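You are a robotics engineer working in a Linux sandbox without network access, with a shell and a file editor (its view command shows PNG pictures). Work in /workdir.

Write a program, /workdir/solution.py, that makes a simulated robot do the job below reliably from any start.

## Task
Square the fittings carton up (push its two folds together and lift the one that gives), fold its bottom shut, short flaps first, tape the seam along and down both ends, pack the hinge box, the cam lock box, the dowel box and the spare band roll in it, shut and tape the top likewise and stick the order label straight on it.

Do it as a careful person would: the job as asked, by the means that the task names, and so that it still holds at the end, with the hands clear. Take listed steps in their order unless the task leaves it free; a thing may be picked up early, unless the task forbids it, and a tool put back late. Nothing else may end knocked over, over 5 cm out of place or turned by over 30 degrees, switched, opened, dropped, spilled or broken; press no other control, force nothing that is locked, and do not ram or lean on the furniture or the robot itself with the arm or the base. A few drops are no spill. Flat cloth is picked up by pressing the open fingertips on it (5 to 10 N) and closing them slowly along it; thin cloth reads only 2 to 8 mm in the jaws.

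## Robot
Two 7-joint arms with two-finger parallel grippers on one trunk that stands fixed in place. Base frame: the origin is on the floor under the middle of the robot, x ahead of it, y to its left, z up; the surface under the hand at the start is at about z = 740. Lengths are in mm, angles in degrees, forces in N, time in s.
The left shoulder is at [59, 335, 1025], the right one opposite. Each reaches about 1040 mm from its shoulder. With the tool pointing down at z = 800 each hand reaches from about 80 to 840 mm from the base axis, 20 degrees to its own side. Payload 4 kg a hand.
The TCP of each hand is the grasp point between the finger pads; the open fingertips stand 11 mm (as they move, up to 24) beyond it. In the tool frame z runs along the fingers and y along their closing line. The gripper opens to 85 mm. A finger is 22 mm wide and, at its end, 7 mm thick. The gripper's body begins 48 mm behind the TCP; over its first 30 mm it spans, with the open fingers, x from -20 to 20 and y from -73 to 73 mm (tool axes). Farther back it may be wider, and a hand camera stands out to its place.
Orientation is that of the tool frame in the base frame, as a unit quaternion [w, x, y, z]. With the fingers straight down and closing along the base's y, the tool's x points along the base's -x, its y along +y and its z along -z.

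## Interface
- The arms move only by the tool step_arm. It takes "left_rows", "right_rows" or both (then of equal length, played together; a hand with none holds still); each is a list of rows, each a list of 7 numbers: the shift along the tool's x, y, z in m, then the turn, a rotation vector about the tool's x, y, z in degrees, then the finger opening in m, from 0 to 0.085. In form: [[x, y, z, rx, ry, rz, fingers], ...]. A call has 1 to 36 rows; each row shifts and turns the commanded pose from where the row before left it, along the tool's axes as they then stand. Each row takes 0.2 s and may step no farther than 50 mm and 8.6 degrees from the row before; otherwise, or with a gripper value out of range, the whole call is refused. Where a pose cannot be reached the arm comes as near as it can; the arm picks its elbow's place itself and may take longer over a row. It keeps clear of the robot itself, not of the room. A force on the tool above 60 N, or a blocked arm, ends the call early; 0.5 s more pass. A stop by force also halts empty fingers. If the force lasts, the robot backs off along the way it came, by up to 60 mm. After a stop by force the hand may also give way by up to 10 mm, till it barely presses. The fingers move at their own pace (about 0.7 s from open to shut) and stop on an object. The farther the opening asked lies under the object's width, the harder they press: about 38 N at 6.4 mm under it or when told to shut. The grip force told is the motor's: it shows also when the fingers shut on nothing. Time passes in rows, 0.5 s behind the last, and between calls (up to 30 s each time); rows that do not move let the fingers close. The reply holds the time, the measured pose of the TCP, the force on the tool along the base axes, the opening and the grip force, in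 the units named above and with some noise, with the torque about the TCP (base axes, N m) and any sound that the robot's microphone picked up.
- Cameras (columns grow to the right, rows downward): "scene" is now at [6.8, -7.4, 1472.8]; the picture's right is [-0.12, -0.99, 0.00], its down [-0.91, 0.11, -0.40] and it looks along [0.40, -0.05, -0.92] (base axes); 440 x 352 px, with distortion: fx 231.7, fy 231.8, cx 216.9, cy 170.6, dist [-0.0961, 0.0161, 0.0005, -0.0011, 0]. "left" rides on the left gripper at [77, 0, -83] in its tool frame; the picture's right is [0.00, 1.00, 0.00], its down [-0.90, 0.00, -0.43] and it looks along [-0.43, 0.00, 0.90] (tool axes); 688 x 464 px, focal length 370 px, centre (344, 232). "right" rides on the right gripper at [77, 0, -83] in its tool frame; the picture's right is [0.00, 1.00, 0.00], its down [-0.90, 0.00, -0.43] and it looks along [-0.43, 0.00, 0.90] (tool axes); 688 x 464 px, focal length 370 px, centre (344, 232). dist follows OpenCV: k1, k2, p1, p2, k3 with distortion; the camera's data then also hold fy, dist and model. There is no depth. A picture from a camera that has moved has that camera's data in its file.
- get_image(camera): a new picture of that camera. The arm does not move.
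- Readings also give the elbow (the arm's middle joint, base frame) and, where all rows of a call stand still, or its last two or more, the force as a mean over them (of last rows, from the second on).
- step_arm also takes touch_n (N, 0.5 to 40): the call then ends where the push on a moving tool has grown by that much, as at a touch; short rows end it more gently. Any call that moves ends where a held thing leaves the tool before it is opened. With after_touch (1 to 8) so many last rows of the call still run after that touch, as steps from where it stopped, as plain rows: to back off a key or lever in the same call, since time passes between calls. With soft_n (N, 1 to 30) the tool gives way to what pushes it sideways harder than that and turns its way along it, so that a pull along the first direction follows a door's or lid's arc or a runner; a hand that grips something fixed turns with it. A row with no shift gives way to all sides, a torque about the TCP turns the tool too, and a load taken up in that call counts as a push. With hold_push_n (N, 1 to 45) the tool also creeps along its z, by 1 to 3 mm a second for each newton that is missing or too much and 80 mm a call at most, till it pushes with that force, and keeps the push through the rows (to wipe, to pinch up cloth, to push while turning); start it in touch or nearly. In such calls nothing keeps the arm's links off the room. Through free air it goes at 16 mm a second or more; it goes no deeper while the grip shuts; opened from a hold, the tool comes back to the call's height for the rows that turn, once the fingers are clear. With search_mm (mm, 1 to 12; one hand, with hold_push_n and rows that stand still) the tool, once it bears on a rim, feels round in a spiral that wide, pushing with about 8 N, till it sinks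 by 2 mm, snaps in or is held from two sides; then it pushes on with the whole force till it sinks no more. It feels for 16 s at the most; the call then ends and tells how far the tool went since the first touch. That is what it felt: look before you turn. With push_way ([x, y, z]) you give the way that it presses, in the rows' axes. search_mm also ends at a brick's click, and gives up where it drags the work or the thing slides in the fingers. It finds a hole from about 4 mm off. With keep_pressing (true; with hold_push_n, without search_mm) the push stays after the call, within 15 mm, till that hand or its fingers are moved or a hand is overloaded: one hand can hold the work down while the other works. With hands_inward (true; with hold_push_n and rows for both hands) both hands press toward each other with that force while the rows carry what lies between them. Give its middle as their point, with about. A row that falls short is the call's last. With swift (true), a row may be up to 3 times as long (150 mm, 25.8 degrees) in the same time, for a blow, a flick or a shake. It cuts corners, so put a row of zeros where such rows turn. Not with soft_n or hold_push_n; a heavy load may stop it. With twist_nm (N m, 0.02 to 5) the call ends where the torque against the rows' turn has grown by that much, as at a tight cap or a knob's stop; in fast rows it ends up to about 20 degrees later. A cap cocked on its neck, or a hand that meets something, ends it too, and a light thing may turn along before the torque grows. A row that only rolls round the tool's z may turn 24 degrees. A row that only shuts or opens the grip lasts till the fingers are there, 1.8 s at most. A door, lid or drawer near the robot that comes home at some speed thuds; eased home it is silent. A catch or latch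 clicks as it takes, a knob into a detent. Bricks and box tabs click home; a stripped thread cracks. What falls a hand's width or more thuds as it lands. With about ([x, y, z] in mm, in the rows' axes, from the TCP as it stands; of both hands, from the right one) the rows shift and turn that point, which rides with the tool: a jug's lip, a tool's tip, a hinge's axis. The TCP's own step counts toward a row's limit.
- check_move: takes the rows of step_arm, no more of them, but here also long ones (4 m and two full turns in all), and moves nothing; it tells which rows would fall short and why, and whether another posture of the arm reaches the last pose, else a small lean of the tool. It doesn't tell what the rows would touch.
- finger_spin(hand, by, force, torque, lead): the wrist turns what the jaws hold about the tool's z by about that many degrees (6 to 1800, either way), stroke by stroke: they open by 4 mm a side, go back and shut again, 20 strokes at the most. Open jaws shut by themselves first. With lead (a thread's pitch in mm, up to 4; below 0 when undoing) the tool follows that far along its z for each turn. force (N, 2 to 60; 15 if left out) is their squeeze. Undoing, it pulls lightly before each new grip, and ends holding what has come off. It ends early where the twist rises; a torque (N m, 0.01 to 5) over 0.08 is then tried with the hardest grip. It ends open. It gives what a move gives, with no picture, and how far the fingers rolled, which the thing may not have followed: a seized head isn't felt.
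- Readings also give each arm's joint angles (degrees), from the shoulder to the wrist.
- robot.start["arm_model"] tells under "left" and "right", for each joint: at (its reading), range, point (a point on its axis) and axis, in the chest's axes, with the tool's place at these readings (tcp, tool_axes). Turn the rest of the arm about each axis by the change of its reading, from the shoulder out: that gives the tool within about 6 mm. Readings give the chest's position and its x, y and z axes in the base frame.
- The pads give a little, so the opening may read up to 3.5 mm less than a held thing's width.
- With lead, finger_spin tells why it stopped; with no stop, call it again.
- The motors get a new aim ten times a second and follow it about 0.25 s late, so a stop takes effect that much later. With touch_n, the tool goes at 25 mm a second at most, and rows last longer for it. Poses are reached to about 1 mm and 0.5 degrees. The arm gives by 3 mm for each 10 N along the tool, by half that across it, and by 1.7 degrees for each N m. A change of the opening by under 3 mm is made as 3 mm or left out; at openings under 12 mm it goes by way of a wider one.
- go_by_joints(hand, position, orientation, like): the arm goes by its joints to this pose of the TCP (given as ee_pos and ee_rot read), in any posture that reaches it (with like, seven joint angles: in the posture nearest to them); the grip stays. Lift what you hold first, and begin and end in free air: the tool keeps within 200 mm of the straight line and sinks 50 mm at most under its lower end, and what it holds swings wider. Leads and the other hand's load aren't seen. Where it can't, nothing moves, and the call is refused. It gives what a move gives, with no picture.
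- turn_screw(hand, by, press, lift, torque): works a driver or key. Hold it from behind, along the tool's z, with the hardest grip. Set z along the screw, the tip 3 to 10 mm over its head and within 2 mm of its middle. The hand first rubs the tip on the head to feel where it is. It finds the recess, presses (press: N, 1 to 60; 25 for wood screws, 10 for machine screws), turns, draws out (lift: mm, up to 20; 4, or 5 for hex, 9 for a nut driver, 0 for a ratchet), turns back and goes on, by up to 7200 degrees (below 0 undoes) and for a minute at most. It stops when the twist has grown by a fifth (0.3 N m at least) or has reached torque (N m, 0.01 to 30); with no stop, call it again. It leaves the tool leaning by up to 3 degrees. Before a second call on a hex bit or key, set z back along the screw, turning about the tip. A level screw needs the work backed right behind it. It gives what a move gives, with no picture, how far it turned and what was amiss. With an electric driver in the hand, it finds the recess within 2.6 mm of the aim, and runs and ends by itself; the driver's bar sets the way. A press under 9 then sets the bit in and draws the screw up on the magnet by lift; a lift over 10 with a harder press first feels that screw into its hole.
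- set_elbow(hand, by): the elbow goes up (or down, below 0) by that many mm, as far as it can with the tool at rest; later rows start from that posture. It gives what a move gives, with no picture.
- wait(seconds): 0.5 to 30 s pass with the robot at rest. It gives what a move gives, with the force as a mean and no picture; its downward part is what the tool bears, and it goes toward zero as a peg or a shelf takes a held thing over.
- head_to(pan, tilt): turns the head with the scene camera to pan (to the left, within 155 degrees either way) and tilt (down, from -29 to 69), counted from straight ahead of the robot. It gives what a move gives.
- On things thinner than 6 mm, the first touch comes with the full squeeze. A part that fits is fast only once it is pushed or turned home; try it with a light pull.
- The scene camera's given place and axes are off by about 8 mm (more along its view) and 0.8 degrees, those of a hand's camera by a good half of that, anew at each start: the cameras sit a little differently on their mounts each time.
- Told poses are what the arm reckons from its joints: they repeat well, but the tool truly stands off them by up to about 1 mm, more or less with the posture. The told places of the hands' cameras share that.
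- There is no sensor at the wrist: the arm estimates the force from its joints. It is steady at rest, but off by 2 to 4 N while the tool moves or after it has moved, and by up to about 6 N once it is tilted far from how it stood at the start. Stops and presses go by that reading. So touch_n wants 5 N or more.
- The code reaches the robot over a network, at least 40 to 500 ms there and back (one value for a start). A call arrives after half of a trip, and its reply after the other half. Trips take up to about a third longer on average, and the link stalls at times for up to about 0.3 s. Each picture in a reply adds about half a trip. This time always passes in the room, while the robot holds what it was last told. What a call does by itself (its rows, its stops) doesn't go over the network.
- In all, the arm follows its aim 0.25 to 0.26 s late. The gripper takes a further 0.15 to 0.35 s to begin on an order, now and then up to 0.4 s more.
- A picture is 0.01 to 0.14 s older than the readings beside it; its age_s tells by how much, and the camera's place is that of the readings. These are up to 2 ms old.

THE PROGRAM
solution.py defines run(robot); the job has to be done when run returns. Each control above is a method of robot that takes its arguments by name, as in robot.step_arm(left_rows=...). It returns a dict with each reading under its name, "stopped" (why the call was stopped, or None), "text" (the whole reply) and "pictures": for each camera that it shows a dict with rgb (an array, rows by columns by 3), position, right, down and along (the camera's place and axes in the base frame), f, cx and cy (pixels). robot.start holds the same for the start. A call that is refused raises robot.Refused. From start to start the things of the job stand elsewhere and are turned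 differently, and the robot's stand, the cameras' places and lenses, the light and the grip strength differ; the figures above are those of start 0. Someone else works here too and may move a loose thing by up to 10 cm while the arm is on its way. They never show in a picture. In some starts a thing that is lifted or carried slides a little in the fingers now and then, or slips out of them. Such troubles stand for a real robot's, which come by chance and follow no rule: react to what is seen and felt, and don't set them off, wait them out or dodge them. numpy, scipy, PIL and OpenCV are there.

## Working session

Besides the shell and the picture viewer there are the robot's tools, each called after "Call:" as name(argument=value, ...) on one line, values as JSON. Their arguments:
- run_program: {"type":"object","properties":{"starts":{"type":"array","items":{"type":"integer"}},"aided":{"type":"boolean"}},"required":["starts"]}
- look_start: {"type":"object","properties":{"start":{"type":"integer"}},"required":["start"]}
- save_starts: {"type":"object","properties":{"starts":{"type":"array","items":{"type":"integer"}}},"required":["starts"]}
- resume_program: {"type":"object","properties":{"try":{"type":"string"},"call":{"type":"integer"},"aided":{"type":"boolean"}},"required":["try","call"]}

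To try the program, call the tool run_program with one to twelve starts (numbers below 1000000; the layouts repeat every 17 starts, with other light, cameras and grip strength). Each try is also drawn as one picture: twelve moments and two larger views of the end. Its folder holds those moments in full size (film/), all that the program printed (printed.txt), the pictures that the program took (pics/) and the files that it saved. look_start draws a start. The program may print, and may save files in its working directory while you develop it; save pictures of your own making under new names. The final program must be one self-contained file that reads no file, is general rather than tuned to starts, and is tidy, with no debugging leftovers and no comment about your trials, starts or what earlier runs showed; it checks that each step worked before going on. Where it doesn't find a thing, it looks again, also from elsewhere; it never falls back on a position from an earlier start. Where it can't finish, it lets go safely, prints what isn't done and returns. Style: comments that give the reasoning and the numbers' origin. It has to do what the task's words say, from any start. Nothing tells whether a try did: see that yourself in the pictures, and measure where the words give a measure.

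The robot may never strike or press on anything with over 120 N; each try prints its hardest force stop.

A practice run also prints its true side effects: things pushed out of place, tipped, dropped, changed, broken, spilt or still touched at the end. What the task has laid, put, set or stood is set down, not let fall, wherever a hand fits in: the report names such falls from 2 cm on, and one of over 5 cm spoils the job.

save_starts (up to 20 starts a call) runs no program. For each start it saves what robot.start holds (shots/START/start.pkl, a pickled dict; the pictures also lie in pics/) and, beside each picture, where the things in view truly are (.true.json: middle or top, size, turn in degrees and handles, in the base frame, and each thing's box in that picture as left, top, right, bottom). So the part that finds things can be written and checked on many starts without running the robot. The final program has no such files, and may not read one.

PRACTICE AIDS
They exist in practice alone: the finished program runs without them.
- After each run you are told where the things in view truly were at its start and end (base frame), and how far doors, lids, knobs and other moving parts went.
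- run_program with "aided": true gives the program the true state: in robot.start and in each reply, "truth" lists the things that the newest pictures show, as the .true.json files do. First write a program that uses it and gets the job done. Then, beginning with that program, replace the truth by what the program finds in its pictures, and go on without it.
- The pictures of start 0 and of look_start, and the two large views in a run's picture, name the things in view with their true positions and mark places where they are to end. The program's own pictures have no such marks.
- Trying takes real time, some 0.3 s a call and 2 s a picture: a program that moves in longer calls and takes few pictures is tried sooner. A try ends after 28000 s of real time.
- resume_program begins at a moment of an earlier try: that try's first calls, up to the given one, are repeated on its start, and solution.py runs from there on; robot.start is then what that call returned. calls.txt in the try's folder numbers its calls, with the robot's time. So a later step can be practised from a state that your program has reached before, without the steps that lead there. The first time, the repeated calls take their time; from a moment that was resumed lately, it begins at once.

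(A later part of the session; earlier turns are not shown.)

```bash
cd /workdir && wc -l src/*.py solution.py && ls runs | tail -20
```

```text
   434 src/core.py
   143 src/dbg.py
    18 src/e1.py
    21 src/e2.py
    20 src/e3.py
    18 src/e4.py
    23 src/e5.py
    19 src/e6.py
   493 src/eyes.py
   374 src/job.py
    38 src/job0.py
    33 src/plan.py
    18 src/rec.py
   811 src/skills.py
     1 src/state.py
     4 src/stop5.py
  2255 solution.py
  4723 total
049_start1
050_start0
050_start1
050_start12
050_start15
050_start16
050_start2
050_start3
050_start6
051_start12
052_start6
053_start6
054_start0
054_start1
054_start15
054_start16
054_start2
054_start3
054_start5
054_start6
```

```bash
cd /workdir && cat src/core.py
```

```text
import math
import re
from contextlib import suppress

import cv2
import numpy as np
from scipy.optimize import least_squares, minimize
from scipy.spatial.distance import cdist
from scipy.spatial.transform import Rotation

LEFT, RIGHT = 'left', 'right'
HANDS = (LEFT, RIGHT)
SIDE = {LEFT: 1, RIGHT: -1}
X, Y, Z = np.eye(3)
TABLE = 740.0


class Trouble(Exception):
    """A step did not work out."""


class Slipped(Trouble):
    """What a hand carried has left its fingers."""


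class FellShort(Trouble):
    """A hand did not get where it was sent."""


class Refusal(Trouble):
    """The robot would not make a move."""


def expect(good, what):
    if not good:
        raise Trouble(what)


# ---------------------------------------------------------------- geometry

def vec(*a):
    return np.array(a, float)


def norm(v):
    return float(np.linalg.norm(v))


def unit(v):
    return np.asarray(v, float) / norm(v)


def sin(a):
    return math.sin(math.radians(a))


def cos(a):
    return math.cos(math.radians(a))


def wrap(a, period=360):
    return (a + period / 2) % period - period / 2


def heading(yaw):
    return vec(cos(yaw), sin(yaw), 0)


def yaw_of(v):
    return math.degrees(math.atan2(v[1], v[0]))


def turned(axis, angle):
    return Rotation.from_rotvec(unit(axis) * math.radians(angle)).as_matrix()


def rotvec(R):
    return Rotation.from_matrix(R).as_rotvec()


def matrix(rv):
    return Rotation.from_rotvec(rv).as_matrix()


def skew(vectors):
    """The matrices of the cross products with these vectors."""
    return np.tensordot(vectors, [[[0, 0, 0], [0, 0, -1], [0, 1, 0]], [[0, 0, 1], [0, 0, 0], [-1, 0, 0]],
                                  [[0, -1, 0], [1, 0, 0], [0, 0, 0]]], 1)


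def frame(z, x):
    """Tool axes with the fingers along z and the camera on the side of x."""
    z = unit(z)
    x = unit(x - z * (z @ x))
    return np.column_stack([x, np.cross(z, x), z])


def leaning(way, angle):
    """Direction of fingers that point down and, by angle, toward way."""
    return -Z * cos(angle) + way * sin(angle)


def tip_length(opening):
    """How far the fingertips stand beyond the TCP; they swing on an arc."""
    return float(np.interp(opening, [0, 20, 40, 60, 85], [23, 23.5, 21.8, 18, 10.3]))


def by_tip(point, R, opening=0):
    """The pose that has the middle between the fingertips at point."""
    return point - R[:, 2] * tip_length(opening), R, opening


def shifted(pose, by):
    return (pose[0] + by,) + tuple(pose[1:])


def despite(slide, pose):
    """The pose that brings a thing which has slid in the fingers to where it would be at pose."""
    R = pose[1] @ turned(Y, -slide[2])
    return (pose[0] - R @ (slide[0], 0, slide[1]), R) + tuple(pose[2:])


class Place:
    """A thing's middle and yaw; u runs along it and w across, to the left of u."""

    def __init__(self, x, y, z, yaw):
        self.middle, self.yaw = vec(x, y, z), yaw
        self.u, self.w = heading(yaw), heading(yaw + 90)

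    def at(self, u=0, w=0, z=0):
        return self.middle + u * self.u + w * self.w + z * Z

    def put(self, points):
        """From the thing's own axes into the robot's."""
        return self.middle + points @ np.array([self.u, self.w, Z])

    def near(self, other, mm, deg):
        return norm((other.middle - self.middle)[:2]) < mm and abs(wrap(other.yaw - self.yaw, 180)) < deg

    def but(self, z=None, yaw=None):
        return Place(*self.middle[:2], self.middle[2] if z is None else z, self.yaw if yaw is None else yaw)

    def toward(self, other, f):
        return Place(*self.middle + f * (other.middle - self.middle), self.yaw + f * (other.yaw - self.yaw))

    def facing(self, yaw):
        """The same place of a symmetric thing, with u as near to yaw as can be."""
        return self.but(yaw=yaw + wrap(self.yaw - yaw, 180))


# ---------------------------------------------------------------- the arms

UPPER_ARM, FOREARM, WRIST = 421.0, 315.0, 308.0     # by the arm model; the last is from the wrist's bend to the TCP
END_MARGIN = vec(20, 15, 20, 6, 20, 12, 20)         # degrees that each joint should stay off its ends
NEAR, FAR = 250, 730    # wrist to shoulder, with the elbow at the ends of its range


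class Arm:
    """Kinematics from the robot's own arm model, to choose poses that it can follow."""

    def __init__(self, model, chest):
        self.q0 = vec(*model['at'])
        self.limit, self.middle = np.max(model['range'], 1), np.mean(model['range'], 1)
        self.points = np.array(model['point']) + chest
        self.axes = np.array([unit(a) for a in model['axis']])
        self.cross = skew(self.axes)
        self.tcp = vec(*model['tcp']) + chest
        self.tool = matrix(rotvec(np.array(model['tool_axes']).T))
        self.shoulder = self.points[1]
        self.wall = -700        # y of the wall on the right

    def forward(self, q):
        R, t, points, axes = np.eye(3), np.zeros(3), [], []
        for p, a, K, d in zip(self.points, self.axes, self.cross, np.radians(q - self.q0)):
            points.append(R @ p + t)
            axes.append(R @ a)
            R = R @ (np.eye(3) + math.sin(d) * K + (1 - math.cos(d)) * K @ K)
            t = points[-1] - R @ p
        return R @ self.tcp + t, R @ self.tool, np.array(points), np.array(axes)

    def _jacobian(self, q):
        p, R, points, axes = self.forward(q)
        return p, R, np.vstack([np.einsum('ijk,ik->ji', skew(axes), p - points) / 300, axes.T])

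    def follow(self, q, pose):
        """The joints at pose and the miss in mm, if the arm goes there from q by the least joint motion, as it does."""
        for _ in range(12):
            p, R, J = self._jacobian(q)
            miss = np.r_[(pose[0] - p) / 300, rotvec(pose[1] @ R.T)]
            if norm(miss) < .005:
                break
            dq = J.T @ np.linalg.solve(J @ J.T + 1e-4 * np.eye(6), miss * min(1, .25 / norm(miss)))
            q = np.clip(q + np.degrees(dq), -self.limit + 2 * self.middle, self.limit)
        return q, 300 * norm(miss)

    def swivel(self, q):
        """How far the elbow is swung outward from straight up, about the line from shoulder to wrist."""
        points = self.forward(q)[2]
        line = unit(points[5] - points[1])
        up = unit(Z - line * line[2])
        elbow = points[3] - points[1]
        return math.degrees(math.atan2(elbow @ np.cross(up, line) * np.sign(self.shoulder[1]), elbow @ up))

    def postures(self, pose, bend=1):
        """Joint angles for a pose with the elbow swung out by various angles, and the wrist bent that way (1 or -1).

        They are worked out for an arm without its small offsets, which stands straight up at zero, and then refined."""
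        out = pose[0] - WRIST * pose[1][:, 2] - self.shoulder
        line, d = unit(out), np.clip(norm(out), NEAR, FAR)
        up = unit(Z - line * line[2])
        along = (d * d + UPPER_ARM ** 2 - FOREARM ** 2) / (2 * d)
        _, upright, _, axes = self.forward(np.zeros(7))
        for swivel in (0, 15, 28, 40, 52, 65, 80):
            aside = cos(swivel) * up + sin(swivel) * np.cross(up, line) * np.sign(self.shoulder[1])
            elbow = along * line + math.sqrt(UPPER_ARM ** 2 - along ** 2) * aside
            upper, fore = frame(elbow, line), frame(d * line - elbow, -elbow)
            a, b, c = Rotation.from_matrix(fore.T @ pose[1] @ upright.T).as_euler('ZYZ', True)
            q = vec(*Rotation.from_matrix(upper).as_euler('ZYZ', True), math.degrees(math.acos(upper[:, 2] @ fore[:, 2])),
                    a + 90 - 90 * bend, bend * b, c + 90 - 90 * bend)
            q, miss = self.follow(wrap(q) * np.sign(axes.sum(1)), pose)
            if miss < 2 and (abs(q - self.middle) < self.limit - self.middle - 3).all():
                yield q

    def strain(self, q, poses):
        """How badly the arm follows the poses from q: misses, joints near their ends, the elbow near the wall
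        or the table, inward or far out, the upper arm so upright that the shoulder may go over, and the forearm turned over."""
        worst = 0
        for pose in poses:
            q, miss = self.follow(q, pose)
            ends = np.maximum(0, abs(q - self.middle) - (self.limit - self.middle - END_MARGIN))
            swivel, joints = self.swivel(q), self.forward(q)[2]
            wall = max(0, self.wall + 90 - joints[:, 1].min(), TABLE + 190 - joints[3, 2])
            worst = max(worst, max(0, miss - 2) + (ends ** 2).sum() / 15 + (wall / 8) ** 2
                        + (max(0, 10 - swivel) / 8) ** 2 + (max(0, swivel - 50) / 20) ** 2
                        + (np.clip(16 - q[1], 0, 22) / 3.5) ** 2 + (max(0, abs(q[4]) - 105) / 12) ** 2)
        return worst

    def room(self, *poses):
        """The least margin of the poses in mm: to the wrist's reach, and at 4 mm a degree to the end of its bend."""
        margins = []
        for p, R, *_ in poses:
            out = p - WRIST * R[:, 2] - self.shoulder
            d = np.clip(norm(out), NEAR, FAR)
            elbow = math.acos((FOREARM ** 2 + d * d - UPPER_ARM ** 2) / (2 * FOREARM * d))
            bend = math.degrees(math.acos(unit(out) @ R[:, 2]) - .8 * elbow)
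            margins += [FAR - norm(out), norm(out) - NEAR - 20, 4 * (self.limit[5] - bend)]
        return min(margins)

    def within_reach(self, pose):
        """The pose, shifted toward or away from the shoulder as far as it needs."""
        out = unit(pose[0] - WRIST * pose[1][:, 2] - self.shoulder)
        tries = [shifted(pose, d * out) for d in (0, -15, 15, -30, 30, -50, 50, -75, 75, -100, 100, -130)]
        return max(tries, key=lambda t: min(self.room(t), 15))


class Body:
    """The robot, moved by absolute poses (position, axes, opening); None leaves a part as it is."""

    def __init__(self, robot):
        self.robot, self.now = robot, dict(robot.start)
        chest = vec(*self.now['chest position'])
        self.arm = {h: Arm(self.now['arm_model'][h], chest) for h in HANDS}
        self.aim = {h: (*self.pose(h), self.opening(h)) for h in HANDS}
        self.carrying, self.width = {}, {}      # by hand: the name of the thing, and the opening on it
        self.heard = ''

    def call(self, name, **arguments):
        try:
            reply = getattr(self.robot, name)(**arguments)
        except self.robot.Refused as refusal:
            raise Refusal(f'the robot refused {name}: {refusal}')
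        self.now.update(reply)
        self.heard += ' '.join(re.findall('heard:(.*)', reply['text']))
        stop = reply.get('stopped') or ''
        if stop:    # any stop sets the aims of both hands to where they are
            self.aim = {h: (*self.pose(h), self.aim[h][2]) for h in HANDS}
        for h in self.carrying:
            if ('left the tool' in stop and h + ' hand' in stop or self.now[h + '_grip_force'] < 4
                    or self.opening(h) < self.width[h] / 2 - 1):
                raise Slipped(f'the {self.carrying.pop(h)} slipped out of the fingers')
        return reply

    def hold(self, hand, name):
        self.carrying[hand], self.width[hand] = name, self.opening(hand)

    def pose(self, hand):
        w, x, y, z = self.now[hand + '_ee_rot']
        return vec(*self.now[hand + '_ee_pos']), Rotation.from_quat([x, y, z, w]).as_matrix()

    def opening(self, hand):
        return self.now[hand + '_opening']

    def joints(self, hand):
        return vec(*self.now[hand + '_joint angles'])

    def force(self, hand):
        return vec(*self.now[hand + '_wrist_force'])

    def lag(self, hand):
        """How far the tool is held off its aim: about 0.7 mm per newton, and less noisy than the force."""
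        return self.pose(hand)[0] - self.aim[hand][0]

    def wait(self, seconds):
        self.call('wait', seconds=seconds)

    def _rows(self, ways, mm, deg):
        """Cuts ways of equal length into steps of at most mm and deg."""
        rows, last = [], dict(self.aim)
        for goals in zip(*ways.values()):
            legs, n = {}, 1
            for h, goal in zip(ways, goals):
                new = tuple(a if b is None else b for a, b in zip(last[h], (*goal, None, None)))
                shift, turn = new[0] - last[h][0], rotvec(last[h][1].T @ new[1])
                n = max(n, math.ceil(max(norm(shift) / mm, math.degrees(norm(turn)) / deg) - 1e-6))
                legs[h], last[h] = (last[h], shift, turn, new[2]), new
            rows += [{h: (old[0] + shift * k / n, old[1] @ matrix(turn * k / n), opening)
                      for h, (old, shift, turn, opening) in legs.items()} for k in range(1, n + 1)]
        return rows

    def move(self, mm=40, deg=7, rest=1, touch=None, **ways):
        """Moves the named hands together through a pose or a list of poses each.

        Returns whether it ended at a touch."""
        ways = {h: way if isinstance(way, list) else [way] for h, way in ways.items()}
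        rows = self._rows(ways, mm, deg)
        rows += rows[-1:] * rest
        stops = 0
        while rows:
            before, batch = dict(self.aim), {h + '_rows': [] for h in rows[0]}
            for row in rows[:36]:
                for h, (p, R, opening) in row.items():
                    p0, R0, _ = self.aim[h]
                    step = [*R0.T @ (p - p0) / 1000, *np.degrees(rotvec(R0.T @ R)), min(opening, 85) / 1000]
                    batch[h + '_rows'].append([float(v) for v in step])
                    self.aim[h] = row[h]
            stop = self.call('step_arm', **batch, **({'touch_n': touch} if touch else {}))['stopped']
            if not stop:
                rows = rows[36:]
                continue
            if touch and 'as much as was asked' in stop:
                return True
            expect('left the tool' in stop and stops < 4, stop)
            # Two fingertips that only rested on card count as a grip too: go on from there.
            stops += 1
            done = re.search(r'row (\d+)', stop)
            rows = [{**before, **row} for row in rows[min(int(done[1]) if done else len(rows), len(rows), 36) - 1:]]
            rows = self._rows({h: [rows[0][h]] for h in HANDS}, mm, deg) + rows[1:]
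        short = [h for h in ways if norm(self.lag(h)) > 24]
        for h in short:
            self.aim[h] = (*self.pose(h), self.aim[h][2])
        if short:
            raise FellShort(f'the {short[0]} hand did not get where it was sent')
        return False

    def feel(self, **ways):
        """Moves slowly where nothing should be, and stops at a push of 12 N, well over the reading's drift."""
        expect(not self.move(mm=5, deg=3, touch=12, **ways), 'something is in the way')

    def shift(self, opening=None, mm=40, rest=1, **shifts):
        ways = {h: (self.aim[h][0] + by, None, opening) for h, by in shifts.items()}
        return self.move(mm=mm, rest=rest, **ways)

    def grip(self, hand, opening):
        self.move(rest=3, **{hand: (None, None, opening)})

    def route(self, hand, goal):
        """The strain and the poses of a way to goal through free air, rolling the way round that suits the wrist."""
        arm, (p0, R0, _) = self.arm[hand], self.aim[hand]
        axis = np.cross(R0[:, 2], goal[1][:, 2])
        tilt = axis / (norm(axis) + 1e-9) * math.atan2(norm(axis), R0[:, 2] @ goal[1][:, 2])
        roll = yaw_of(((matrix(tilt) @ R0).T @ goal[1])[:, 0])
        routes = []
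        for r in (roll, roll - math.copysign(360, roll)):
            way = [arm.within_reach((p0 + f * (goal[0] - p0), matrix(f * tilt) @ R0 @ turned(Z, f * r), *goal[2:]))
                   for f in np.arange(1, 8) / 8] + [goal]
            routes.append((arm.strain(self.joints(hand), way) + abs(r) / 100, way))
            if routes[0][0] < 4:
                break
        return min(routes, key=lambda route: route[0])

    def by_joints(self, hand, pose, like):
        """Where that is refused, the arm has to find a posture as it goes."""
        try:
            self.call('go_by_joints', hand=hand, position=pose[0].tolist(), like=like.tolist(),
                      orientation=np.roll(Rotation.from_matrix(pose[1]).as_quat(), 1).tolist())
            self.aim[hand] = (*pose[:2], self.aim[hand][2])
        except Refusal:
            pass

    def settle(self, hand, poses):
        """In free air: takes the posture from which the arm follows these poses best, if that gains anything."""
        arm, q, here = self.arm[hand], self.joints(hand), self.aim[hand]
        now = arm.strain(q, poses)
        if now < 2:
            return
        options = [(arm.strain(other, poses) + norm(other - q) / 100, other, here)
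                   for bend in (1, -1) for other in arm.postures(here, bend)
                   if abs(other - q).max() < 100 or norm(arm.forward((q + other) / 2)[0] - here[0]) < 70]
        # Turning the wrist over swings the tool wide, so that is done high over the table and away from the other hand.
        raised = [arm.within_reach(shifted(here, f * max(0, 1150 - here[0][2]) * Z)) for f in (1, .5)]
        high = next((pose for pose in raised if arm.strain(q, [(p, here[1]) for p in np.linspace(here[0], pose[0], 6)])
                     < arm.strain(q, [here]) + 15), here)
        alone = all(norm(high[0] - self.aim[h][0]) > 220 for h in HANDS if h != hand)
        if alone and hand not in self.carrying and min([now] + [option[0] for option in options]) > 8:
            options += [(arm.strain(other, [here] + poses) + 5, other, high)
                        for bend in (1, -1) for other in arm.postures(high, bend)]
        strain, best, pose = min(options, key=lambda option: option[0], default=(now, q, here))
        if strain < now - 1:
            if pose is not here:
                self.move(**{hand: pose})
            self.by_joints(hand, pose, best)
            if pose is not here:
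                self.move(rest=2, **{hand: here})

    def fly(self, **goals):
        """Takes each hand through free air to a pose, or to the first of a list, ready for the rest of it."""
        goals = {h: goal if isinstance(goal, list) else [goal] for h, goal in goals.items()}
        ways = {}
        for h, poses in goals.items():
            strain, ways[h] = self.route(h, poses[0])
            if strain > 9:
                self.settle(h, ways[h] + poses[1:])
        try:
            self.move(mm=48, deg=8.4, rest=2, **ways)
        except FellShort:
            # A joint has come to its end. High over the table, an empty hand may go on by its joints.
            for h, (goal, *_) in goals.items():
                postures = list(self.arm[h].postures(goal))
                if postures and h not in self.carrying and min(goal[0][2], self.aim[h][0][2]) > TABLE + 200:
                    self.by_joints(h, goal, min(postures, key=lambda q: self.arm[h].strain(q, [goal])))
            self.move(rest=2, **{h: poses[0] for h, poses in goals.items()})
        for h, poses in goals.items():
            self.settle(h, poses)
            self.aim[h] = (*self.pose(h), self.aim[h][2])       # relative rows add up small errors
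```

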